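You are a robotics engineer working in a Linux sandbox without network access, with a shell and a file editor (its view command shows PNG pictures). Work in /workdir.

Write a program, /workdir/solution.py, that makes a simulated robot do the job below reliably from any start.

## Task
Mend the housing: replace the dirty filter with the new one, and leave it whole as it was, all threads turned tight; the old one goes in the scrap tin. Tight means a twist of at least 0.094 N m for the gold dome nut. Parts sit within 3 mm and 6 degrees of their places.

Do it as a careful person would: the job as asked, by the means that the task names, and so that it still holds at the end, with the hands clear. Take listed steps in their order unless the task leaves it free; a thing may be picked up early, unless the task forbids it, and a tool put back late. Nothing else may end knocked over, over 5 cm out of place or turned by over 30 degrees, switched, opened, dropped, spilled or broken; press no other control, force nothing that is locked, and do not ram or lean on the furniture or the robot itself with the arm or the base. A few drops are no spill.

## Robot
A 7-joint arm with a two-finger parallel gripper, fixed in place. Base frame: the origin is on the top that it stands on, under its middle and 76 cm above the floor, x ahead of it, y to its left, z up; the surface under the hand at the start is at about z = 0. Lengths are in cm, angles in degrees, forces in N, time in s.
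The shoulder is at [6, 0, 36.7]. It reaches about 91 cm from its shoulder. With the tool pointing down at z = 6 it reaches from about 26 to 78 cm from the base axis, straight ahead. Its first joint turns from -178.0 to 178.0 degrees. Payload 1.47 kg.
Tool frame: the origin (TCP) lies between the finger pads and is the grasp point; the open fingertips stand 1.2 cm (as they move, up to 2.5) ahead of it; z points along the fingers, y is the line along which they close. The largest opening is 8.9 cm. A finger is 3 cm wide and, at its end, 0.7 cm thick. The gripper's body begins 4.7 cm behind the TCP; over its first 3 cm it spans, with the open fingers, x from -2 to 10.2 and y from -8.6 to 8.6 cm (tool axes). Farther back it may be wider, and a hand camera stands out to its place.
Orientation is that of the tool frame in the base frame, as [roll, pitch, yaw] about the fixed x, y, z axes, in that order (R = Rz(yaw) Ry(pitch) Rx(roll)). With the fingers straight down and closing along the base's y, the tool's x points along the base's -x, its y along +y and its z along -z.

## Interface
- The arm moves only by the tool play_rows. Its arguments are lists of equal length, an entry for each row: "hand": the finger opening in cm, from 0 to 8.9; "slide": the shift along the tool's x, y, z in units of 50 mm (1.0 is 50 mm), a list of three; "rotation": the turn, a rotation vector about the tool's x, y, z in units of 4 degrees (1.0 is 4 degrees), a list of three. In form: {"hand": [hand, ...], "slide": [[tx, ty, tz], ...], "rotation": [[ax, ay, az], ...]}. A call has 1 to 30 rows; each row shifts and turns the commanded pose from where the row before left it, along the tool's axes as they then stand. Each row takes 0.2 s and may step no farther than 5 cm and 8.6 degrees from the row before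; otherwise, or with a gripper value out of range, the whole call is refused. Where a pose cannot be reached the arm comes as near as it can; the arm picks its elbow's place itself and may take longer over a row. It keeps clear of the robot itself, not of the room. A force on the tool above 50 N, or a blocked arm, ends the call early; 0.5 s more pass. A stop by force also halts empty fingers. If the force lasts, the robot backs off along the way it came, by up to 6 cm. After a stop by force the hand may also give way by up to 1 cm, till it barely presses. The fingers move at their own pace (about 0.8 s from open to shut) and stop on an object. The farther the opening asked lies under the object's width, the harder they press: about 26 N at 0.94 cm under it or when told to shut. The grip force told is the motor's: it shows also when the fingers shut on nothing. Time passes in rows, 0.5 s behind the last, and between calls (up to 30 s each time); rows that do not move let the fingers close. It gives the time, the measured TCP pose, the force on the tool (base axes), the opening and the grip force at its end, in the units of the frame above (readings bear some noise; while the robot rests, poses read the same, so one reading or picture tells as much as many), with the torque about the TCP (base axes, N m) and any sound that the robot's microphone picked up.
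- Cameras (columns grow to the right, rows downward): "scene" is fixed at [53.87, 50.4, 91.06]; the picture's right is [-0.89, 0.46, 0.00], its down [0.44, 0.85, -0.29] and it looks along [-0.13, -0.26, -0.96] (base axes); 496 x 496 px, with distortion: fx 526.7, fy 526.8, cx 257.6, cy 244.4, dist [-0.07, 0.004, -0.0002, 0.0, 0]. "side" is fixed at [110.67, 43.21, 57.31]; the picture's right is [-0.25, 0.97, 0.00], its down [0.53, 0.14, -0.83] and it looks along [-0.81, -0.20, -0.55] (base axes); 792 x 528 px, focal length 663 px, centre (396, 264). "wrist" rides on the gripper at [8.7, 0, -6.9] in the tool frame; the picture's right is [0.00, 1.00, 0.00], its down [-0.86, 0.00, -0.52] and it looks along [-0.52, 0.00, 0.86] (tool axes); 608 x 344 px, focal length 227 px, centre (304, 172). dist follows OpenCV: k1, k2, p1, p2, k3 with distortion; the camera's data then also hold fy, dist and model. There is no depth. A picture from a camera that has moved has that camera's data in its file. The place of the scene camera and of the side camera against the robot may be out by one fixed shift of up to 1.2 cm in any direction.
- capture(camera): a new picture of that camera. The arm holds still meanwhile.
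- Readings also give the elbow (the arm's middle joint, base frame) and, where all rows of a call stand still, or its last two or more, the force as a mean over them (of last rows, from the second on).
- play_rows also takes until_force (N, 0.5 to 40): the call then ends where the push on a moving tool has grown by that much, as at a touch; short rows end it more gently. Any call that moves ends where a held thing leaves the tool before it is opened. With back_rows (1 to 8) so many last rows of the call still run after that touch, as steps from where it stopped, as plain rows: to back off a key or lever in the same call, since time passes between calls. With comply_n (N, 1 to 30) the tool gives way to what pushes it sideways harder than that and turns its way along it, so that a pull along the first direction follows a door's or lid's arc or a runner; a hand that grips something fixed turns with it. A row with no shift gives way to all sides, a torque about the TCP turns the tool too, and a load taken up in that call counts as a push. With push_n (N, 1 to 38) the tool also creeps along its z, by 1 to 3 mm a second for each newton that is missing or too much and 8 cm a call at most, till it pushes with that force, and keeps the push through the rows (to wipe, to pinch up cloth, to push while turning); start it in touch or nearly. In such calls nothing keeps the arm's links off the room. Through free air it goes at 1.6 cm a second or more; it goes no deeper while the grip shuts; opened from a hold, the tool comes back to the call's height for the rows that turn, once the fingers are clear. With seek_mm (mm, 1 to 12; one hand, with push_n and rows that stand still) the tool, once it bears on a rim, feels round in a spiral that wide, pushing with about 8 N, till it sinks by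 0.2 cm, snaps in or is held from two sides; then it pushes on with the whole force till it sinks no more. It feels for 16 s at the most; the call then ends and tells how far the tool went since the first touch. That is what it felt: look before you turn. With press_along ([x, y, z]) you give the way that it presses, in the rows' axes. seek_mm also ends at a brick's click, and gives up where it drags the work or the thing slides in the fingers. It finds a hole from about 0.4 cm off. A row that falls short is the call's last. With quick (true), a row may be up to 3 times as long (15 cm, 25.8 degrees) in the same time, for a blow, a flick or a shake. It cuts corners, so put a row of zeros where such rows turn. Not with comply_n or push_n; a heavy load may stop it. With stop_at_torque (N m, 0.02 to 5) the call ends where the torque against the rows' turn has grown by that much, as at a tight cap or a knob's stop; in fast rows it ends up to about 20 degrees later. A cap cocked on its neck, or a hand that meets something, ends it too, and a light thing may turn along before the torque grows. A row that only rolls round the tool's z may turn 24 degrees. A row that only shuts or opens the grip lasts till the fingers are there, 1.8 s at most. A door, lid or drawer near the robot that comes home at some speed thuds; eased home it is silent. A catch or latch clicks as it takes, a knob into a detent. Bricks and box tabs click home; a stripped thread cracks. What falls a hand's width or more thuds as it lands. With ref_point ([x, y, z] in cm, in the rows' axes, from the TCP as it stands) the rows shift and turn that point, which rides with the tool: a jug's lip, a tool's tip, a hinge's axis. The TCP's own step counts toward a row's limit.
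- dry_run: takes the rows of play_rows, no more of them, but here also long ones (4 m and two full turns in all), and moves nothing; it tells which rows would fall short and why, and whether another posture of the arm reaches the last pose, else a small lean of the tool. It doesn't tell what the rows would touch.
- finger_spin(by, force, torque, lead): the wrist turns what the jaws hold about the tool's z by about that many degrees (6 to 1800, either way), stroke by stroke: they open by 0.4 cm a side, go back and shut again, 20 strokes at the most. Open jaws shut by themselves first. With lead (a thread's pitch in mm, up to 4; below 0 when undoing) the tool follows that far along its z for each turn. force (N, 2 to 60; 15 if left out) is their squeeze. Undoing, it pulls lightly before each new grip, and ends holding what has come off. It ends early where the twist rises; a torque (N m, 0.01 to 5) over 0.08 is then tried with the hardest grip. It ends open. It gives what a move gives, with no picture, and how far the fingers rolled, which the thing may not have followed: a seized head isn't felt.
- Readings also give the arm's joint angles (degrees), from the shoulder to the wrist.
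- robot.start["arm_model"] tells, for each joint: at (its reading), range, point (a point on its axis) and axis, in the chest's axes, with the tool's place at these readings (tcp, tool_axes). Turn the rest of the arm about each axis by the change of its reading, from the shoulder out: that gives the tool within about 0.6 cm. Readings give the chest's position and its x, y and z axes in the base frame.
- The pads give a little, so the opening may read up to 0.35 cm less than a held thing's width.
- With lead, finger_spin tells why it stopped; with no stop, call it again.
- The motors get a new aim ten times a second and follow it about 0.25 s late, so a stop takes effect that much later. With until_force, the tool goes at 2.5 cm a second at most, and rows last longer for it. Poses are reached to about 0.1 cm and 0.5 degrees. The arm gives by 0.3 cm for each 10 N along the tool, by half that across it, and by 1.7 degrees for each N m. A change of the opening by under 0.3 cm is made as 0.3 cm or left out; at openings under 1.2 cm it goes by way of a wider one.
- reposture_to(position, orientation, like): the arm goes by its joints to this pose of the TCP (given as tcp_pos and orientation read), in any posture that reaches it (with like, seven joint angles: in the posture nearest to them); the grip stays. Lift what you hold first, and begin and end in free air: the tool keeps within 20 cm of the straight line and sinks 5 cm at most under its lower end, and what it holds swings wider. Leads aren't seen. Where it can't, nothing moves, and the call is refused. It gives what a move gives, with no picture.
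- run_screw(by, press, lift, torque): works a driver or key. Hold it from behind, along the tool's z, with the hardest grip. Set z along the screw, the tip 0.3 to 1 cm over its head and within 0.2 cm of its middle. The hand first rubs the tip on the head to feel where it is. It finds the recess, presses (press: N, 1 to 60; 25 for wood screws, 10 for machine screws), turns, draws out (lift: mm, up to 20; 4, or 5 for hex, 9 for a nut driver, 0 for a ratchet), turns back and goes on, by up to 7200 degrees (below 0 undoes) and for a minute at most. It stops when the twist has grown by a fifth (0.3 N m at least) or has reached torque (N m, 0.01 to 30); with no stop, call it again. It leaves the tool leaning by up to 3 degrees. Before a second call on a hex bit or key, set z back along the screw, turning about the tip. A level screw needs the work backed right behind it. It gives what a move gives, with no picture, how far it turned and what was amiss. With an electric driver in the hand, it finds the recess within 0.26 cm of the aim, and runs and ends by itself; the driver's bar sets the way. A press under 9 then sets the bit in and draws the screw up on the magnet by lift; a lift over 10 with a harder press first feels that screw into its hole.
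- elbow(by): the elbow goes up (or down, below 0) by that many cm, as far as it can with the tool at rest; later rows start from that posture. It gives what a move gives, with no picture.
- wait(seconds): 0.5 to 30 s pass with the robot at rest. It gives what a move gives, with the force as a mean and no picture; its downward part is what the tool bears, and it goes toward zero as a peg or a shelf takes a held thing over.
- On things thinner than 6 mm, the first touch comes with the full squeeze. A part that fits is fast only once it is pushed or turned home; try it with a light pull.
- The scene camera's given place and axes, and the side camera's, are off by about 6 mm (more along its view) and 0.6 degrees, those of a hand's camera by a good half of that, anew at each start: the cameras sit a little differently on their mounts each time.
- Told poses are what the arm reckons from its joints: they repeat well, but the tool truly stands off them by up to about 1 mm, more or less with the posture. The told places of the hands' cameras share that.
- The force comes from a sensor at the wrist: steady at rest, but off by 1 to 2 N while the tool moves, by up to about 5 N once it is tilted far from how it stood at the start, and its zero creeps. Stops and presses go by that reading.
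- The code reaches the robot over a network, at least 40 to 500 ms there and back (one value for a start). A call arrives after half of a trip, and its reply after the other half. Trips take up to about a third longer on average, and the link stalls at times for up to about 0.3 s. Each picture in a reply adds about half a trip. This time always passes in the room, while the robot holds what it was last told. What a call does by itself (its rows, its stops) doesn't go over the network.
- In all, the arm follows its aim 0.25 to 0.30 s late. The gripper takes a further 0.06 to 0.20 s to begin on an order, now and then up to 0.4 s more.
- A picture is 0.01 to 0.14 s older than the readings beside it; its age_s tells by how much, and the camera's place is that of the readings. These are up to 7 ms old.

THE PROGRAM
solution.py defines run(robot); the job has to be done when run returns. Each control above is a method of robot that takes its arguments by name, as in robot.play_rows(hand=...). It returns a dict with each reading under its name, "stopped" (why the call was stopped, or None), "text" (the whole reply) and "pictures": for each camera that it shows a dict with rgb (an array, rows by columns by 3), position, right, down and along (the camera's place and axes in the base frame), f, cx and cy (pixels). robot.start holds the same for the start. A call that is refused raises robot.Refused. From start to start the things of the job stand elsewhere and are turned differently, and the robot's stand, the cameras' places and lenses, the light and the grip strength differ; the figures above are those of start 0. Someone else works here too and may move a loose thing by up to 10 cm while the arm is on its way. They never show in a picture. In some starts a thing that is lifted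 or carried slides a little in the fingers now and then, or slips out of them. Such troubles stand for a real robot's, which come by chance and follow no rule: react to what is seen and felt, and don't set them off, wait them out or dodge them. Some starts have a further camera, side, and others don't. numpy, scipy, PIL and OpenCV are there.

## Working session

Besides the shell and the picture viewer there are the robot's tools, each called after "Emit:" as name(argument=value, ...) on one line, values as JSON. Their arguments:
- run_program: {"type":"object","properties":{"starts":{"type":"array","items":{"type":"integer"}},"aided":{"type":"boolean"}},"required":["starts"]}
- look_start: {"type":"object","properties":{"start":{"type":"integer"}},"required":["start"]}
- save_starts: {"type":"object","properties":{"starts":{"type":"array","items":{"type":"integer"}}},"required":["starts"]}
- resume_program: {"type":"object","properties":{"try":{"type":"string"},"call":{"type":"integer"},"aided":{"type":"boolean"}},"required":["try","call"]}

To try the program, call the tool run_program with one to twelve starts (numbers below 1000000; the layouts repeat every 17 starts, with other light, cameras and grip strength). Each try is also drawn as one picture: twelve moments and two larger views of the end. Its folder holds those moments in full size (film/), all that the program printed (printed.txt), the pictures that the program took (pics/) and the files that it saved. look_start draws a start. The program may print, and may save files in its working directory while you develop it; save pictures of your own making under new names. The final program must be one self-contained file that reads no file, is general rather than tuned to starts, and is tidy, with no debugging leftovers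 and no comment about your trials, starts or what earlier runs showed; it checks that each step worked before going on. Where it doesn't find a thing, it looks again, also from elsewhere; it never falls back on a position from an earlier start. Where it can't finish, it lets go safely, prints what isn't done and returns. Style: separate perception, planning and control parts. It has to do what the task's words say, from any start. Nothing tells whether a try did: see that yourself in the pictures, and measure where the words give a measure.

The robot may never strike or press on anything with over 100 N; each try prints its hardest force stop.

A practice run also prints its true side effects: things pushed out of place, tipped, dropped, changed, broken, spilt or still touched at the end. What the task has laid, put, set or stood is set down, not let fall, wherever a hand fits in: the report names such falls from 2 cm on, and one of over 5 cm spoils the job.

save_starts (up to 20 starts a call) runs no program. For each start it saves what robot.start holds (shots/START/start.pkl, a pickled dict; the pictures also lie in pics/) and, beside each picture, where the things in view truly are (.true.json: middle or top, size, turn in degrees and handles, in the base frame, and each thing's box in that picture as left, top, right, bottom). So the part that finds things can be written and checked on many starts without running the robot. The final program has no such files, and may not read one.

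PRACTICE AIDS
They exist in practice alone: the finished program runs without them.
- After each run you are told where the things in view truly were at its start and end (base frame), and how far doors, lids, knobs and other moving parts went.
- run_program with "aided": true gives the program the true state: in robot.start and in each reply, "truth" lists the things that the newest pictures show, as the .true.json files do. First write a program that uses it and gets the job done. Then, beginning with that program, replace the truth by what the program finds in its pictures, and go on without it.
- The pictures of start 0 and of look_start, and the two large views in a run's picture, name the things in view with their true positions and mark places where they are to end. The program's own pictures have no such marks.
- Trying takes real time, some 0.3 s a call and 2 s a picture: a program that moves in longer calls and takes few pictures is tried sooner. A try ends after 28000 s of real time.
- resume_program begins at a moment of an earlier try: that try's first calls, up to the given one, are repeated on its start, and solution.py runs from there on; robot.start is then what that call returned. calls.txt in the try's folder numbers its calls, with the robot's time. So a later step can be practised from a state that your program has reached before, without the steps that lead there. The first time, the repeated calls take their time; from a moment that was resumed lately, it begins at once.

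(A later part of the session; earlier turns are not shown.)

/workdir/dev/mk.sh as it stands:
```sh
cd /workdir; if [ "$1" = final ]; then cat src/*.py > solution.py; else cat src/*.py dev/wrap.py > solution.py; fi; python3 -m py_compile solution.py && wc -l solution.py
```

```bash
cd /workdir && cat src/4_job.py
```

```text
# ======================================================================================
# Control: looking round
# ======================================================================================

OVERVIEW_Z = 36.0
SURE_SUPPORT = 0.33        # edge support at which a part is taken as seen
CLEAR_Z = 11.0             # in the cover's frame: empty fingers pass over everything

# (x, y, z in the cover's frame, heading, pitch) of the views that calibrate the hand camera.
BENCH_VIEW = (-1, 2, 23, 90, 0)
CALIBRATION_VIEWS = [BENCH_VIEW, (4, 2, 12.5, 90, 20), (4, 4, 12.5, 90, -18),
                     (4, 0, 12.5, 0, -18), (2, 0, 10.5, 0, 0), (3, 0, 12.5, -90, 0)]


class Eyes:
    """Takes the hand camera where it is needed and keeps the workplace up to date."""

    def __init__(self, robot, arm, place):
        self.robot, self.arm, self.place = robot, arm, place
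        self.mount = np.zeros(6)

    def look(self):
        return View(self.robot.capture(camera="wrist")["pictures"]["wrist"], self.mount)

    def station(self, x, y, z, heading, pitch):
        return self.place.cover @ Pose(np.array([x, y, z], float), hand_axes(heading, pitch))

    def look_at(self, point, heading, height):
        """A view from `height` over `point`, with the point a little ahead of the fingers."""
        tcp = point + turn("z", heading) @ [0.35 * height - 6.3, 0, height]
        tcp[2] = max(tcp[2], self.place.level(CLEAR_Z), self.place.ground(tcp, 13) - 3)
        self.arm.travel(Pose(tcp, hand_axes(heading)))
        return self.look()

    def survey(self):
        """Find the cover, calibrate the hand camera on it, and map the bench; returns the views."""
        arm, place = self.arm, self.place
        for _ in range(3):
            views = [self.find_cover()]
            for station in CALIBRATION_VIEWS:
                arm.move(self.station(*station))
                views.append(self.look())
            result = calibrate(views, place.cover)
            if result:
                break
        else:
            raise Trouble("the hand camera could not be calibrated")
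        self.mount, place.cover = result
        self.feel_cap_top()
        for view in views:
            view.remount(self.mount)
        boards = [board for view in views[:2] if (board := find_board(view, place.cover))]
        if not boards:
            raise Trouble("the board is not to be seen")
        place.board = min(boards, key=lambda board: np.abs(board.half - BOARD_HALF).sum())
        place.mat = Slab(place.cover @ Pose(MAT_MIDDLE), MAT_HALF)
        self.update_tin(views[0])
        return views

    def find_cover(self):
        """Find the cover in the fixed cameras, or else by looking round; returns a view from above."""
        arm, bench = self.arm, np.array([45.0, 0.0, -BENCH_Z])
        shots = self.robot.capture(camera="scene") if self.place.cover else self.robot.start
        hints = [search_cover(View(picture), bench, 50) for picture in shots["pictures"].values()]
        stations = [(pose([6, 2, 0]), pose.yaw + 90)
                    for score, pose in sorted(hints, key=lambda hint: -hint[0]) if score > 0.3]
        stations += [(np.array([45.0, y, 0]), heading) for heading in (0, 90) for y in (0, 25, -25)]
        for point, heading in stations:
            arm.travel(Pose(at_height(point, OVERVIEW_Z), hand_axes(heading)))
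            arm.square_up()
            view = self.look()
            score, cover = search_cover(view, at_height(point, bench[2]), 30)
            if score > 0.5:
                self.place.cover = cover
                if apart(cover([6, 2, 0]), point) < 6:
                    return view
                arm.travel(self.station(6, 2, OVERVIEW_Z - cover.p[2], 90, 0))
                return self.look()
        raise Trouble("the housing is nowhere to be seen")

    def feel_cap_top(self):
        """Touch the cap with shut fingers, which settles all heights."""
        arm, place = self.arm, self.place
        over = self.station(0, 0, CAP_TOP_Z + 5, 90, 0)
        expected = place.level(CAP_TOP_Z) + 2.47
        arm.travel(over)
        arm.set_fingers(0.0)
        arm.move_z(expected + 0.6)
        if not arm.move_z(expected - 0.7, step=0.1, touch=3):
            raise Trouble("the cap is not where the pictures show it")
        error = 0.8 * (arm.tool.p[2] - expected)
        place.cover.p[2] += error
        self.mount[:3] -= error * np.array([0, -0.52, 0.86])      # the tool's z in the camera's axes
        arm.move(over)
        arm.set_fingers(8.9)

    def update_cover(self):
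        """Follow the cover, which lies loose, in a new view; returns the view."""
        view = self.look()
        cover = track_cover(view, self.place.cover, 1.0)
        if cover is None:
            raise Lost("the cover is not where it was")
        self.place.cover = cover
        return view

    def update_tin(self, view):
        place = self.place
        tin = find_tin(view, place.cover)
        for x, heading in ((22, 90), (22, 0), (-12, 90)):
            tin = tin or find_tin(self.look_at(place.cover([x, 2, 0]), place.cover.yaw + heading, 30), place.cover)
        if tin is None:
            raise Trouble("the scrap tin is not to be seen")
        if place.tin is None or apart(tin.pose.p, place.tin.pose.p) > 1.5:
            place.tin = tin

    def check_bench(self):
        """See from above that everything is still where it was, and find what is not."""
        place = self.place
        self.arm.travel(self.station(*BENCH_VIEW))
        self.arm.square_up()
        view = self.look()
        cover = track_cover(view, place.cover, 1.0)
        if cover is None:
            score, cover = search_cover(view, place.cover.p, 25)
            cover = track_cover(view, cover, 0.6) if score > 0.4 else None
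        if cover is None:
            raise Trouble("the cover is no longer to be seen")
        place.cover = cover
        self.update_tin(view)
        for part in place.parts:
            if not part.mounted and part.pose and place.tin.inset(part.pose.p) < 0:
                try:
                    self.see(part.shape, part.pose, view)
                except Lost:
                    self.find(part, part.pose.p)

    def see(self, shape, pose, view):
        """The exact pose of a part that rests about at `pose`."""
        twist = 8 if pose.tilt > 20 else {"nut": 15, "cap": 4}.get(shape.name, 0)
        support, pose = fit_part(shape, [view], pose, (0.3, 0.3, 0), (0, 0, twist))
        if support < (0.2 if shape is CAP and apart(pose.p, self.place.cover.p) < 9 else SURE_SUPPORT):
            raise Lost(f"the {shape.name} is not where it was")
        return pose

    def find(self, part, near):
        """Search for a part, first close to `near`, then all over the bench and from elsewhere."""
        place, yaw = self.place, self.place.cover.yaw
        part.mounted, part.pose = False, None
        self.arm.rise(place.level(CLEAR_Z))
        self.arm.set_fingers(8.9)

        def close_look(point):
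            point = at_height(point, place.cover.p[2])
            views = [self.look_at(point, yaw + heading, 15) for heading in (90, 0)]
            return self.identify(part, views, point, 13)

        if close_look(near):
            return
        for x, headings in ((4, (90, 0)), (-14, (45, -45)), (22, (135, 45))):
            centre = place.cover([x, 0, 0])
            views = [self.look_at(centre, yaw + heading, 31) for heading in headings]
            if self.identify(part, views, centre, 32) and (part.mounted or close_look(part.pose.p)):
                return
        raise Trouble(f"the {part.shape.name} is nowhere to be seen")

    def identify(self, part, views, centre, half):
        """Note where the views show the part, and tell whether they do."""
        place, shape, seat = self.place, part.shape, self.place.seat(part)
        part.mounted, part.pose = False, None
        inside = next((p for p in place.parts if p.mounted and p.shape.period == 0), None)
        at_housing = all(view.shows(seat.p, 25) for view in views)
        guesses = []
        if at_housing and shape.period == 0 and inside is None:
            part.mounted = all(filter_in_bore(shape, view, seat) for view in views)
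            if part.mounted:
                return True
        elif at_housing and shape is NUT:
            guesses = [seat.shifted(0.7 * UP)]
        elif at_housing and shape is CAP and inside and not filter_in_bore(inside.shape, views[0], place.seat(inside)):
            guesses = [Pose(seat.p + up * UP, seat.R @ turn("y", lean))
                       for up, lean in ((0, 0), (1.2, 0), (2.4, 0), (1.2, 15), (1.2, -15))]
        least = 0.2 if shape is CAP and guesses else SURE_SUPPORT
        guesses += [guess for view in views[:2] for guess in search_part(shape, view, centre, half, place.ground)]
        others = [(place.pose_of(p).p, p.shape.width / 2) for p in place.parts
                  if p.shape.colour == shape.colour and place.pose_of(p) is not None]
        for guess in guesses:
            support, pose = fit_loose_part(shape, views, guess, place.ground)
            if support > least and all(apart(pose.p, point) > radius + 0.4 for point, radius in others):
                least, part.pose = support, pose
        return part.pose is not None

    def see_held(self, shape, held, view):
        """The pose in the tool frame of the part between the fingers, last known as `held`."""
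        tool = self.arm.tool
        shift, twist = {"nut": ((0.2, 0, 0), (0, 0, 0)),
                        "cap": ((0.2, 0, 0.2), (0, 3, 5))}.get(shape.name, ((0.2, 0, 0.25), (0, 5, 0)))
        support, pose = fit_part(shape, [view], tool @ held, shift, twist, tool.R)
        return (tool.inverse() @ pose) if support > 0.25 else None


# ======================================================================================
# Control: the job
# ======================================================================================

TIGHT = 0.094
ATTEMPTS = 6
CARRY_STEP = 0.9           # cm in a row, with a part in the fingers


class Job:
    def __init__(self, robot):
        self.nuts = [new_part(NUT, NUT_SEAT_Z, x) for x in STUDS]
        self.cap = new_part(CAP, CAP_SEAT_Z)
        self.old = new_part(OLD_FILTER, BORE_FLOOR_Z)
        self.new = new_part(NEW_FILTER, BORE_FLOOR_Z, mounted=False)
        self.place = Workplace([*self.nuts, self.cap, self.old, self.new])
        self.arm = Arm(robot)
        self.eyes = Eyes(robot, self.arm, self.place)
        self.held = None           # the pose of the part between the fingers, in the tool frame

    def steps(self):
        first, second = self.nuts
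        return [("find the housing, the tin and the new filter", self.survey),
                ("take off the first nut", lambda: self.transfer(first, self.park, self.out_of_the_way)),
                ("take off the second nut", lambda: self.transfer(second, self.park, self.out_of_the_way)),
                ("take off the cap", lambda: self.transfer(self.cap, self.park, self.out_of_the_way)),
                ("put the dirty filter in the tin", lambda: self.transfer(self.old, self.scrap, self.in_tin)),
                ("put in the new filter", lambda: self.transfer(self.new, self.insert, self.seated, True)),
                ("put on the cap", lambda: self.transfer(self.cap, self.insert, self.seated, True)),
                ("screw on the second nut", lambda: self.transfer(second, self.screw_on, self.seated, True)),
                ("screw on the first nut", lambda: self.transfer(first, self.screw_on, self.seated, True)),
                ("see that the housing is whole", self.inspect)]

    def survey(self):
        views, centre = self.eyes.survey(), self.place.cover([-4, 0, 0])
        if not self.eyes.identify(self.new, views[:3], centre, 30):
            self.eyes.find(self.new, self.place.cover([-13, 0, 0]))

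    def transfer(self, part, deliver, done, upright=False):
        """Take a part and deliver it; if it is lost on the way, find it and begin again."""
        for _ in range(ATTEMPTS):
            try:
                self.eyes.check_bench()
                if part.mounted and part.shape is NUT:
                    self.unscrew(part)
                else:
                    self.take(part)
                if upright and (self.arm.aim @ self.held).tilt > 45:
                    self.stand_up(part)
                else:
                    deliver(part)
            except Lost as reason:
                print(f"Looking again, as {reason}.")
                self.recover(part)
            if done(part):
                return
        raise Trouble(f"the {part.shape.name} was not in its place after {ATTEMPTS} attempts")

    def recover(self, part):
        arm = self.arm
        if arm.load:
            self.park(part)
            return
        arm.set_fingers(part.shape.opening)
        near = arm.aim.p if self.place.pose_of(part) is None else self.place.pose_of(part).p
        arm.rise(self.place.level(CLEAR_Z), step=1.0)
        if not part.mounted:
            self.eyes.find(part, near)

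    def out_of_the_way(self, part):
        return not part.mounted and apart(part.pose.p, self.place.cover.p) > 7.5

    def in_tin(self, part):
        return not part.mounted and self.place.tin.inset(part.pose.p) > 1.5 and \
            part.pose.p[2] < self.place.level(TIN_FLOOR_Z) + 3

    def seated(self, part):
        return part.mounted

    # ---- Taking and putting

    def take(self, part):
        """Look at a part from close by and grip it."""
        arm, place, eyes, shape = self.arm, self.place, self.eyes, part.shape
        tool = plan_grasp(place, part)
        arm.set_fingers(shape.opening)
        arm.travel(Pose(at_height(tool.p, max(place.level(CLEAR_Z), tool.p[2] + 5)), tool.R))
        if part.mounted:
            eyes.update_cover()
        else:
            arm.move(tool @ Pose(-4 * UP))
            part.pose = eyes.see(shape, part.pose, eyes.look())
        pose = place.pose_of(part)
        tool = max(grasps(shape, pose), key=lambda option: np.trace(option.R.T @ tool.R))
        self.reach_round(tool, shape)
        self.grip(shape)
        self.held = arm.tool.inverse() @ pose
        self.held.p[1] = 0.0        # the fingers centre it
        if shape is not CAP and pose.tilt < 45:
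            self.held.R = hand_axes(0)
        part.mounted, part.pose = False, None
        arm.move_z(arm.aim.p[2] + 0.8, step=0.3)

    def reach_round(self, tool, shape):
        arm = self.arm
        arm.settle(tool @ Pose(-2.5 * UP))
        if arm.move(tool, step=0.5, touch=4) and np.linalg.norm(arm.aim.p - tool.p) > 0.4:
            raise Lost(f"the fingers met something over the {shape.name}")

    def grip(self, shape):
        """Grip a part; a nut that is met by its corners is gripped again, half a side on."""
        arm = self.arm
        arm.grip(shape)
        if shape is NUT and arm.width > NUT.width + 0.15 and self.held_upright():
            arm.set_fingers(NUT.opening)
            arm.roll(-30 * np.sign(arm.heading - bearing(arm.aim.p)))
            arm.grip(shape)

    def held_upright(self):
        return True

    def carry(self, part, tool):
        """Carry the held part, low and slowly, till it is over the tool's pose."""
        arm = self.arm
        route = plan_route(self.place, part, self.held, arm.aim.p, tool.p)
        arm.rise(route[0, 2], CARRY_STEP)
        route[-1, 2] = max(route[-1, 2], tool.p[2] + 0.5)
        arm.follow(route, hand_axes(heading_of(tool.R)), CARRY_STEP)

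    def set_down(self, tool):
        """Lower the held part till it bears; returns how far over the tool's pose that is."""
        arm = self.arm
        arm.settle(Pose(at_height(tool.p, arm.aim.p[2]), tool.R), CARRY_STEP)
        if not arm.move_z(tool.p[2] - 1.5, step=0.25, touch=3):
            raise Lost(f"the {arm.load.name} found nothing to rest on")
        return arm.tool.p[2] - tool.p[2]

    def let_go(self, part):
        arm = self.arm
        part.pose = arm.tool @ self.held
        arm.set_fingers(part.shape.opening)
        arm.move(arm.aim @ Pose(-3 * UP), step=1.0)
        arm.rise(self.place.level(CLEAR_Z))

    def lay_flat(self, part, floor):
        """Note a part that has been let go as resting flat at that height."""
        shape, pose = part.shape, part.pose
        if pose.tilt < 45:
            part.pose = Pose(at_height(pose.p, floor + shape.height / 2), turn("z", pose.yaw))
        else:
            part.pose = Pose(at_height(pose.p, floor + shape.width / 2), lying(azimuth(pose.R[:, 2])))

    def park(self, part):
        """Set the held part down on the board, leaving room for the cap."""
        place, reserved = self.place, []
        if self.cap.mounted and self.cap.shape is CAP and part is not self.cap:
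            held = Pose(CAP.hang * UP, hand_axes(0))
            spot = plan_parking(place, self.cap, held, place.cover.p)
            reserved = [(spot(point), 1.8) for point in ring(3.0, 0, 8)]
        tool = plan_parking(place, part, self.held, self.arm.aim.p, reserved=reserved)
        self.carry(part, tool)
        self.set_down(tool)
        self.let_go(part)
        self.lay_flat(part, place.level(BOARD_Z))

    def stand_up(self, part):
        """Raise the top end of a part that is held lying, and let it settle upright on the board."""
        arm = self.arm
        if self.held.R[0, 2] < 0:       # its top end is away from the camera: turn it round first
            self.park(part)
            return
        tool = plan_parking(self.place, part, self.held, arm.aim.p, TIPPING_PITCH)
        self.carry(part, tool.shifted(2.5 * UP))
        arm.move(Pose(at_height(tool.p, arm.aim.p[2]), tool.R), CARRY_STEP)
        self.set_down(tool)
        self.let_go(part)
        arm.move(Pose(arm.aim.p + 5 * UP, hand_axes(arm.heading)))
        self.eyes.find(part, part.pose.p)

    def scrap(self, part):
        place, arm = self.place, self.arm
        R = hand_axes(place.cover.yaw)
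        depth = self.held(part.shape.corners)[:, 2].max()
        tool = Pose(at_height(place.tin.pose.p, place.level(TIN_FLOOR_Z) + depth), R)
        self.carry(part, tool.shifted(2.8 * UP))
        tin = find_tin(self.eyes.look(), place.cover)
        if tin is None or apart(tin.pose.p, place.tin.pose.p) > 1.5:
            raise Lost("the tin is not where it was")
        self.set_down(tool)
        self.let_go(part)
        self.lay_flat(part, place.level(TIN_FLOOR_Z))

    def line_up(self, part, rise):
        """Bring the held part over its seat and measure both; returns the pose it is to go to."""
        place, shape = self.place, part.shape
        heading = place.cover.yaw + (90 if shape is NUT else 0)
        self.carry(part, plan_insertion(shape, self.held, place.seat(part).shifted(rise * UP), heading))
        held = self.eyes.see_held(shape, self.held, self.eyes.update_cover())
        if held is None or held.tilt < 160:
            raise Lost(f"the {shape.name} has shifted in the fingers")
        self.held = held
        return place.seat(part)

    def insert(self, part):
        """Lower the new filter into the bore, or the cap over the studs."""
        arm, shape = self.arm, part.shape
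        for _ in range(3):
            seat = self.line_up(part, 2.8)
            if self.set_down(plan_insertion(shape, self.held, seat, arm.heading)) < 0.45:
                self.let_go(part)
                part.mounted = True
                return
            print(f"The {shape.name} did not go home; lining it up again.")
        raise Lost(f"the {shape.name} does not go home")

    # ---- The nuts

    def held_by_thread(self, slack):
        """Pull lightly on the gripped nut. `slack` is the upward force with free fingers."""
        arm, z = self.arm, self.arm.aim.p[2]
        for lift in (0.27, 0.42, 0.57, 0.72):
            arm.move_z(z + lift)
            if slack - arm.push > 2.0:
                arm.move_z(z + 0.05)
                return True
        return False

    def swing_back(self, angle, z):
        arm = self.arm
        arm.set_fingers(NUT.opening)
        arm.roll(angle)
        arm.move_z(z)

    def stroke(self, way):
        """The whole sides of the nut by which the hand can turn that way (1 undoes)."""
        return 60 * round((bearing(self.arm.aim.p) + way * HALF_STROKE - self.arm.heading) / 60)

    def unscrew(self, nut):
        """Turn a nut off its stud, stroke by stroke, and end holding it."""
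        arm, place = self.arm, self.place
        arm.set_fingers(NUT.opening)
        arm.travel(self.eyes.station(nut.seat.p[0], 0, CLEAR_Z, 0, 0))
        view = self.eyes.update_cover()
        flats = self.eyes.see(NUT, place.seat(nut), view).yaw
        tcp = place.seat(nut).p + NUT.hang * UP
        first = bearing(tcp) - HALF_STROKE
        self.reach_round(Pose(tcp, hand_axes(first + wrap(flats - first, 60))), NUT)
        z = tcp[2]
        for _ in range(20):
            slack = arm.push
            self.grip(NUT)
            angle = self.stroke(1)
            arm.roll(angle)
            z += THREAD_PITCH * angle / 360
            if not self.held_by_thread(slack):
                self.held = Pose(NUT.hang * UP, hand_axes(0))
                nut.mounted, nut.pose = False, None
                return
            self.swing_back(-2 * HALF_STROKE, z)
        raise Trouble("the nut does not come off")

    def screw_on(self, nut):
        """Start the held nut on its stud, run it down and tighten it."""
        arm = self.arm
        for _ in range(3):
            on_tip = self.line_up(nut, 0.9).shifted(0.7 * UP)
            slack = arm.push
            tool = plan_insertion(NUT, self.held, on_tip, bearing(on_tip.p) + HALF_STROKE)
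            if abs(self.set_down(tool)) < 0.6:
                arm.roll(-2 * HALF_STROKE, step=12)
                if self.held_by_thread(slack):
                    break
            print("The nut did not catch the thread; lining it up again.")
        else:
            raise Lost("the nut does not catch the thread")
        nut.mounted = True
        z, lowest = arm.aim.p[2], self.place.seat(nut).p[2] + NUT.hang
        for _ in range(20):
            z = max(z - 0.2, lowest)
            self.swing_back(2 * HALF_STROKE, z)
            idle = arm.twist(3)
            self.grip(NUT)
            if self.run_down(idle):
                break
        else:
            raise Trouble("the nut does not come to its seat")
        self.tighten(idle)
        arm.rise(self.place.level(CLEAR_Z))

    def run_down(self, idle):
        """Turn the gripped nut on by a stroke; True if it has come to its seat."""
        arm = self.arm
        end = arm.heading + self.stroke(-1)
        while arm.heading > end + 1:
            arm.roll(end - arm.heading, step=12, stop_at_torque=0.05)
            if arm.twist(3) - idle > 0.035:
                return True
        return False

    def tighten(self, idle):
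        arm = self.arm
        out = []
        for _ in range(20):
            out.append((round(arm.heading), round(arm.twist(4) - idle, 3), arm.width))
            if arm.width > 1.40:
                break
            arm.roll(-2)
        print(out)
        arm.set_fingers(NUT.opening)

    def inspect(self):
        self.eyes.check_bench()
        view = self.eyes.look_at(self.place.cover.p, self.place.cover.yaw + 90, 15)
        for nut in self.nuts:
            self.eyes.see(NUT, self.place.seat(nut), view)


def run(robot):
    job = Job(robot)
    steps = job.steps()
    for index, (name, step) in enumerate(steps):
        try:
            step()
        except (Trouble, Lost, robot.Refused) as reason:
            print(f"Stopped: {reason}. Not done: " + "; ".join(name for name, _ in steps[index:]) + ".")
            return
    print("Done.")
```

```bash
cd /workdir && sh dev/mk.sh
```

```text
1450 solution.py
```

Emit:
run_program(starts=[103,104], aided=true)

```text
start 103: the program ran to its end; ended at 1599 s after 1027 calls; force stops 0; side effects: none; picture: runs/021_start103/film.png
truly, at the start (base frame, cm): new filter middle [28.2, 21.6, 3.2], turned -158.0 degrees; filter housing cap middle [41.2, 19.0, 6.6], turned 180.0 degrees; gold dome nut middle [44.8, 19.0, 8.2], turned 180.0 degrees; gold dome nut middle [37.6, 19.0, 8.2], turned 180.0 degrees; scrap top [64.3, 24.0, 1.6], turned 180.0 degrees; filter parts board middle [44.0, 20.0, 0.7], turned 180.0 degrees; engine side cover middle [47.4, 19.0, 4.9], turned 180.0 degrees
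truly, at the end (base frame, cm): new filter middle [41.5, 19.2, 5.0], turned 129.0 degrees; filter housing cap middle [41.5, 19.2, 6.6], turned 179.0 degrees; gold dome nut middle [45.1, 19.1, 8.2], turned -21.0 degrees; gold dome nut middle [37.9, 19.2, 8.2], turned 32.0 degrees; dirty filter middle [64.1, 24.1, 3.6], turned 180.0 degrees; scrap top [64.5, 24.0, 1.6], turned 180.0 degrees; engine side cover middle [47.7, 19.0, 4.9], turned 179.0 degrees; filter parts board middle [44.2, 20.0, 0.7], turned 180.0 degrees; filter leaflet middle [44.0, -4.0, 13.3], turned 180.0 degrees; scrap tin middle [64.5, 24.0, 2.7], turned 180.0 degrees
The new filter did not go home; lining it up again.
The new filter did not go home; lining it up again.
The new filter did not go home; lining it up again.
Looking again, as the new filter does not go home.
The new filter did not go home; lining it up again.
The new filter did not go home; lining it up again.
The new filter did not go home; lining it up again.
Looking again, as the new filter does not go home.
The cap did not go home; lining it up again.
The cap did not go home; lining it up again.
The cap did not go home; lining it up again.
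Looking again, as the cap does not go home.
[(83, 0.025, 1.27), (81, 0.045, 1.32), (79, 0.058, 1.32), (77, 0.083, 1.32), (75, 0.075, 1.32), (73, 0.088, 1.32), (71, 0.1, 1.32), (69, 0.125, 1.32), (67, 0.14, 1.35), (65, 0.105, 1.35), (63, 0.142, 1.35), (61, 0.15, 1.4), (59, 0.115, 1.4), (57, 0.123, 1.4), (55, 0.132, 1.43)]
[(125, 0.034, 1.32), (123, 0.102, 1.32), (121, 0.127, 1.32), (119, 0.147, 1.35), (117, 0.117, 1.35), (115, 0.137, 1.4), (113, 0.107, 1.4), (111, 0.122, 1.4), (109, 0.107, 1.43)]
Done.

start 104: the program ran to its end; ended at 1492 s after 989 calls; force stops 0; side effects: none; picture: runs/021_start104/film.png
truly, at the start (base frame, cm): new filter middle [30.3, 24.8, 3.2], turned -52.0 degrees; filter housing cap middle [41.2, 19.0, 6.6], turned 180.0 degrees; gold dome nut middle [44.8, 19.0, 8.2], turned 180.0 degrees; gold dome nut middle [37.6, 19.0, 8.2], turned 180.0 degrees; scrap top [64.3, 24.0, 1.6], turned 180.0 degrees; engine side cover middle [47.4, 19.0, 4.9], turned 180.0 degrees; filter parts board middle [44.0, 20.0, 0.7], turned 180.0 degrees
truly, at the end (base frame, cm): new filter middle [41.3, 18.6, 5.0], turned 132.0 degrees; filter housing cap middle [41.3, 18.7, 6.6], turned -179.0 degrees; gold dome nut middle [44.8, 18.7, 8.2], turned 30.0 degrees; gold dome nut middle [37.6, 18.6, 8.2], turned 35.0 degrees; dirty filter middle [63.9, 23.9, 3.6], turned -180.0 degrees; scrap top [64.4, 24.0, 1.6], turned 180.0 degrees; engine side cover middle [47.4, 18.8, 4.9], turned -179.0 degrees; filter parts board middle [44.1, 20.0, 0.7], turned 180.0 degrees; filter leaflet middle [44.7, -3.4, 13.3], turned 179.0 degrees; scrap tin middle [64.4, 24.0, 2.7], turned 180.0 degrees
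The new filter did not go home; lining it up again.
The new filter did not go home; lining it up again.
The new filter did not go home; lining it up again.
Looking again, as the new filter does not go home.
The new filter did not go home; lining it up again.
The new filter did not go home; lining it up again.
The new filter did not go home; lining it up again.
Looking again, as the new filter does not go home.
The new filter did not go home; lining it up again.
The new filter did not go home; lining it up again.
The new filter did not go home; lining it up again.
Looking again, as the new filter does not go home.
The new filter did not go home; lining it up again.
The new filter did not go home; lining it up again.
The new filter did not go home; lining it up again.
Looking again, as the new filter does not go home.
The new filter did not go home; lining it up again.
The new filter did not go home; lining it up again.
The new filter did not go home; lining it up again.
Looking again, as the new filter does not go home.
The cap did not go home; lining it up again.
[(122, 0.048, 1.31), (120, 0.113, 1.31), (118, 0.123, 1.37), (116, 0.147, 1.37), (114, 0.133, 1.37), (112, 0.115, 1.41)]
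[(127, 0.048, 1.31), (125, 0.107, 1.31), (123, 0.158, 1.31), (121, 0.155, 1.37), (119, 0.125, 1.37), (117, 0.098, 1.41)]
Done.
```

```bash
cd /workdir && grep -n -E "insert|fit (new|cap)|cover" runs/021_start104/log.txt | cut -c1-420 | sed -n 20,75p
```

```text
35:   cover (array([41.22, 18.94,  2.69]), 0.04)
36:   fit new filter 1 0.58 [30.25 24.73  3.06] y -1.8 t 1.9 from [30.27 24.71  3.06]
40:29 PIC 8 transfer>unscrew>update_cover>look new [30.3, 24.8, 3.2] y-52 t0 ; cap [41.2, 19.0, 6.6] y180 t0 ; nut [44.8, 19.0, 8.2] y180 t0 ; nut [37.6, 19.0, 8.2] y180 t0 ; cover [47.4, 19.0, 4.9] y180 t0
41:   cover (array([41.25, 18.89,  2.69]), 0.06)
126:113 PIC 9 transfer>check_bench>look new [30.3, 24.8, 3.2] y-52 t0 ; cap [41.2, 18.9, 6.6] y-180 t0 ; nut [44.8, 18.9, 8.2] y-180 t0 ; nut [36.2, 27.8, 2.0] y-60 t0 ; cover [47.5, 19.0, 4.9] y-180 t0
127:   cover (array([41.24, 18.89,  2.69]), 0.15)
129:   fit new filter 1 0.58 [30.3  24.72  3.06] y -1.8 t 1.9 from [30.27 24.71  3.06]
133:117 PIC 10 transfer>unscrew>update_cover>look new [30.3, 24.8, 3.2] y-52 t0 ; cap [41.2, 18.9, 6.6] y-180 t0 ; nut [44.8, 18.9, 8.2] y-180 t0 ; nut [36.2, 27.8, 2.0] y-60 t0 ; cover [47.5, 19.0, 4.9] y-180 t0
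134:   cover (array([41.26, 18.87,  2.69]), 0.26)
217:199 PIC 11 transfer>check_bench>look new [30.3, 24.8, 3.2] y-52 t0 ; cap [41.2, 18.9, 6.6] y-180 t0 ; nut [42.6, 27.7, 2.0] y-30 t0 ; nut [36.2, 27.8, 2.0] y-60 t0 ; cover [47.4, 19.0, 4.9] y-180 t0
218:   cover (array([41.2 , 18.88,  2.69]), 0.18)
221:   fit new filter 1 0.58 [30.29 24.71  3.06] y -1.8 t 1.9 from [30.27 24.71  3.06]
225:203 PIC 12 transfer>take>update_cover>look new [30.3, 24.8, 3.2] y-52 t0 ; cap [41.2, 18.9, 6.6] y-180 t0 ; nut [42.6, 27.7, 2.0] y-30 t0 ; nut [36.2, 27.8, 2.0] y-60 t0 ; cover [47.4, 19.0, 4.9] y-180 t0
226:   cover (array([41.22, 18.87,  2.69]), 0.24)
240:217 PIC 13 transfer>check_bench>look new [30.3, 24.8, 3.2] y-52 t0 ; cap [30.9, 14.8, 2.0] y-150 t0 ; nut [42.6, 27.7, 2.0] y-30 t0 ; nut [36.2, 27.8, 2.0] y-60 t0 ; dir [41.2, 18.9, 5.0] y-180 t0 ; cover [47.4, 19.0, 4.9] y-180 t0
241:   cover (array([41.22, 18.89,  2.69]), 0.18)
244:   fit cap 1 0.49 [30.95 14.74  1.97] y 29.7 t 0.0 from [30.89 14.75  1.97]
245:   fit new filter 1 0.57 [30.31 24.72  3.06] y -1.8 t 1.9 from [30.27 24.71  3.06]
249:221 PIC 14 transfer>take>update_cover>look new [30.3, 24.8, 3.2] y-52 t0 ; cap [30.9, 14.8, 2.0] y-150 t0 ; nut [42.6, 27.7, 2.0] y-30 t0 ; nut [36.2, 27.8, 2.0] y-60 t0 ; dir [41.2, 18.9, 5.0] y-180 t0 ; cover [47.4, 19.0, 4.9] y-180 t0
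250:   cover (array([41.21, 18.87,  2.69]), 0.25)
258:229 PIC 15 transfer>scrap>look new [30.3, 24.8, 3.2] y-52 t0 ; cap [30.9, 14.8, 2.0] y-150 t0 ; nut [42.6, 27.7, 2.0] y-30 t0 ; nut [36.2, 27.8, 2.0] y-60 t0 ; dir [63.9, 23.8, 6.9] y-180 t0 ; cover [47.4, 19.0, 4.9] y-180 t0
267:238 PIC 16 transfer>check_bench>look new [30.3, 24.8, 3.2] y-52 t0 ; cap [30.9, 14.8, 2.0] y-150 t0 ; nut [42.6, 27.7, 2.0] y-30 t0 ; nut [36.2, 27.8, 2.0] y-60 t0 ; dir [63.9, 23.9, 3.6] y-180 t0 ; cover [47.4, 19.0, 4.9] y-180 t0
268:   cover (array([41.24, 18.87,  2.69]), 0.18)
271:   fit cap 1 0.47 [30.96 14.71  1.97] y 29.5 t 0.0 from [30.89 14.75  1.97]
272:   fit new filter 1 0.57 [30.3  24.7   3.06] y -1.8 t 1.9 from [30.27 24.71  3.06]
277:243 PIC 17 transfer>take>look new [30.3, 24.8, 3.2] y-52 t0 ; cap [30.9, 14.8, 2.0] y-150 t0 ; nut [42.6, 27.7, 2.0] y-30 t0 ; nut [36.2, 27.8, 2.0] y-60 t0 ; cover [47.4, 19.0, 4.9] y-180 t0
278:   fit new filter 1 0.6 [30.3  24.7   3.06] y -1.8 t 1.9 from [30.27 24.71  3.06]
284:249 play transfer>insert>line_up>carry>follow 418.5 [40.91, 18.09, 11.93] [-179.9, 0.1, 1.3] F [0.1, 0.3, -0.5] T 0.0 w 3.8 J [10, 11, 16, 145, -7, 25, 31] 
285:250 play transfer>insert>line_up>carry>follow 419.4 [41.27, 18.79, 11.92] [-179.9, 0.1, -0.2] F [0.0, 0.1, -0.6] T 0.0 w 3.8 J [11, 12, 16, 144, -7, 25, 34] 
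286:251 PIC 18 transfer>insert>line_up>update_cover>look new [41.3, 18.8, 8.7] y-96 t2 ; cap [30.9, 14.8, 2.0] y-150 t0 ; nut [42.6, 27.7, 2.0] y-30 t0 ; nut [36.2, 27.8, 2.0] y-60 t0 ; cover [47.4, 19.0, 4.9] y-180 t0
287:   cover (array([41.21, 18.88,  2.69]), 0.25)
288:   fit new filter 1 0.56 [41.11 18.8   8.43] y -0.2 t 1.2 from [41.22 18.8   8.49]
289:252 play transfer>insert>set_down>settle>move>follow 420.6 [41.39, 18.79, 11.92] [-179.9, 0.1, -0.2] F [-0.1, 0.2, -0.5] T 0.0 w 3.8 J [11, 12, 16, 144, -7, 25, 34] 
290:253 play transfer>insert>set_down>move_z>move>follow 422.5 [41.39, 18.78, 10.99] [-179.9, 0.1, -0.2] F [0.3, -0.1, 0.3] T 0.0 w 3.8 J [11, 14, 16, 143, -9, 24, 35] stopped in row 6: the force on the tool changed by as much as was asked; the commanded pose now lies on the row's line, as far along as the tool got
292:255 play transfer>insert>line_up>carry>follow 425.0 [41.37, 18.82, 12.0] [-179.9, 0.1, -0.2] F [0.0, 0.0, -0.7] T 0.0 w 3.8 J [11, 12, 16, 144, -7, 25, 34] 
293:256 PIC 19 transfer>insert>line_up>update_cover>look new [41.4, 18.8, 8.8] y-96 t2 ; cap [30.9, 14.8, 2.0] y-150 t0 ; nut [42.6, 27.7, 2.0] y-30 t0 ; nut [36.2, 27.8, 2.0] y-60 t0 ; cover [47.4, 19.0, 4.9] y-180 t0
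294:   cover (array([41.22, 18.89,  2.69]), 0.26)
295:   fit new filter 1 0.56 [41.19 18.83  8.52] y -0.2 t 1.0 from [41.21 18.83  8.51]
296:257 play transfer>insert>set_down>settle>move>follow 426.3 [41.37, 18.82, 12.0] [-179.9, 0.1, -0.2] F [0.0, 0.2, -0.9] T 0.0 w 3.8 J [11, 12, 16, 144, -7, 25, 34] 
297:258 play transfer>insert>set_down>move_z>move>follow 428.1 [41.37, 18.83, 11.0] [-179.9, 0.1, -0.2] F [-0.2, -0.2, 0.3] T 0.01 w 3.8 J [11, 14, 16, 143, -9, 24, 34] stopped in row 6: the force on the tool changed by as much as was asked; the commanded pose now lies on the row's line, as far along as the tool got
299:260 play transfer>insert>line_up>carry>follow 430.6 [41.37, 18.85, 11.94] [-179.9, 0.1, -0.2] F [-0.1, 0.1, -1.0] T -0.01 w 3.8 J [11, 12, 16, 143, -7, 25, 34] 
300:261 PIC 20 transfer>insert>line_up>update_cover>look new [41.4, 18.8, 8.7] y-96 t2 ; cap [30.9, 14.8, 2.0] y-150 t0 ; nut [42.6, 27.7, 2.0] y-30 t0 ; nut [36.2, 27.8, 2.0] y-60 t0 ; cover [47.4, 19.0, 4.9] y-180 t0
301:   cover (array([41.22, 18.87,  2.69]), 0.23)
302:   fit new filter 1 0.55 [41.2  18.86  8.42] y -0.2 t 0.7 from [41.19 18.86  8.46]
303:262 play transfer>insert>set_down>settle>move>follow 431.9 [41.37, 18.84, 11.94] [-179.9, 0.1, -0.2] F [-0.1, 0.2, -0.9] T -0.01 w 3.8 J [11, 12, 16, 143, -7, 25, 34] 
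304:263 play transfer>insert>set_down>move_z>move>follow 433.7 [41.35, 18.85, 10.98] [-179.9, 0.1, -0.2] F [0.0, -0.3, 0.3] T 0.01 w 3.8 J [11, 14, 15, 143, -9, 24, 35] stopped in row 6: the force on the tool changed by as much as was asked; the commanded pose now lies on the row's line, as far along as the tool got
306:265 play transfer>recover>park>carry>follow 441.7 [32.45, 21.22, 8.0] [-179.9, 0.1, -0.3] F [0.1, 0.1, -0.6] T 0.0 w 3.8 J [21, 12, 15, 155, -13, 13, 48] 
307:266 play recover>park>set_down>settle>move>follow 442.6 [32.46, 21.22, 7.98] [-179.9, 0.1, -0.2] F [0.0, 0.0, -0.6] T 0.0 w 3.8 J [21, 12, 15, 155, -13, 13, 48] 
308:267 play recover>park>set_down>move_z>move>follow 444.9 [32.51, 21.22, 6.49] [-179.9, 0.1, -0.2] F [0.1, -0.1, 0.3] T 0.0 w 3.76 J [23, 16, 12, 154, -17, 11, 51] stopped in row 8: the force on the tool changed by as much as was asked; the commanded pose now lies on the row's line, as far along as the tool got
309:268 play transfer>recover>park>let_go>set_fingers 446.4 [32.51, 21.22, 6.48] [-179.9, 0.1, -0.2] F [0.1, 0.0, 0.1] T 0.0 w 5.47 J [23, 16, 12, 154, -17, 10, 51] 
310:269 play transfer>recover>park>let_go>move>follow 447.9 [32.44, 21.17, 9.5] [-179.8, 0.1, -0.2] F [-0.2, 0.1, -0.2] T 0.0 w 5.47 J [18, 9, 18, 156, -9, 16, 45] 
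314:273 PIC 21 transfer>check_bench>look new [32.5, 21.2, 3.2] y-97 t0 ; cap [30.9, 14.8, 2.0] y-150 t0 ; nut [42.6, 27.7, 2.0] y-30 t0 ; nut [36.2, 27.8, 2.0] y-60 t0 ; dir [63.9, 23.9, 3.6] y-180 t0 ; cover [47.4, 19.0, 4.9] y-180 t0
315:   cover (array([41.21, 18.86,  2.69]), 0.19)
318:   fit cap 1 0.47 [30.95 14.7   1.97] y 29.7 t 0.0 from [30.89 14.75  1.97]
319:   fit new filter 1 0.59 [32.54 21.18  3.17] y -0.2 t 0.0 from [32.34 21.23  3.17]
324:278 PIC 22 transfer>take>look new [32.5, 21.2, 3.2] y-97 t0 ; cap [30.9, 14.8, 2.0] y-150 t0 ; nut [42.6, 27.7, 2.0] y-30 t0 ; nut [36.2, 27.8, 2.0] y-60 t0 ; cover [47.4, 19.0, 4.9] y-180 t0
```

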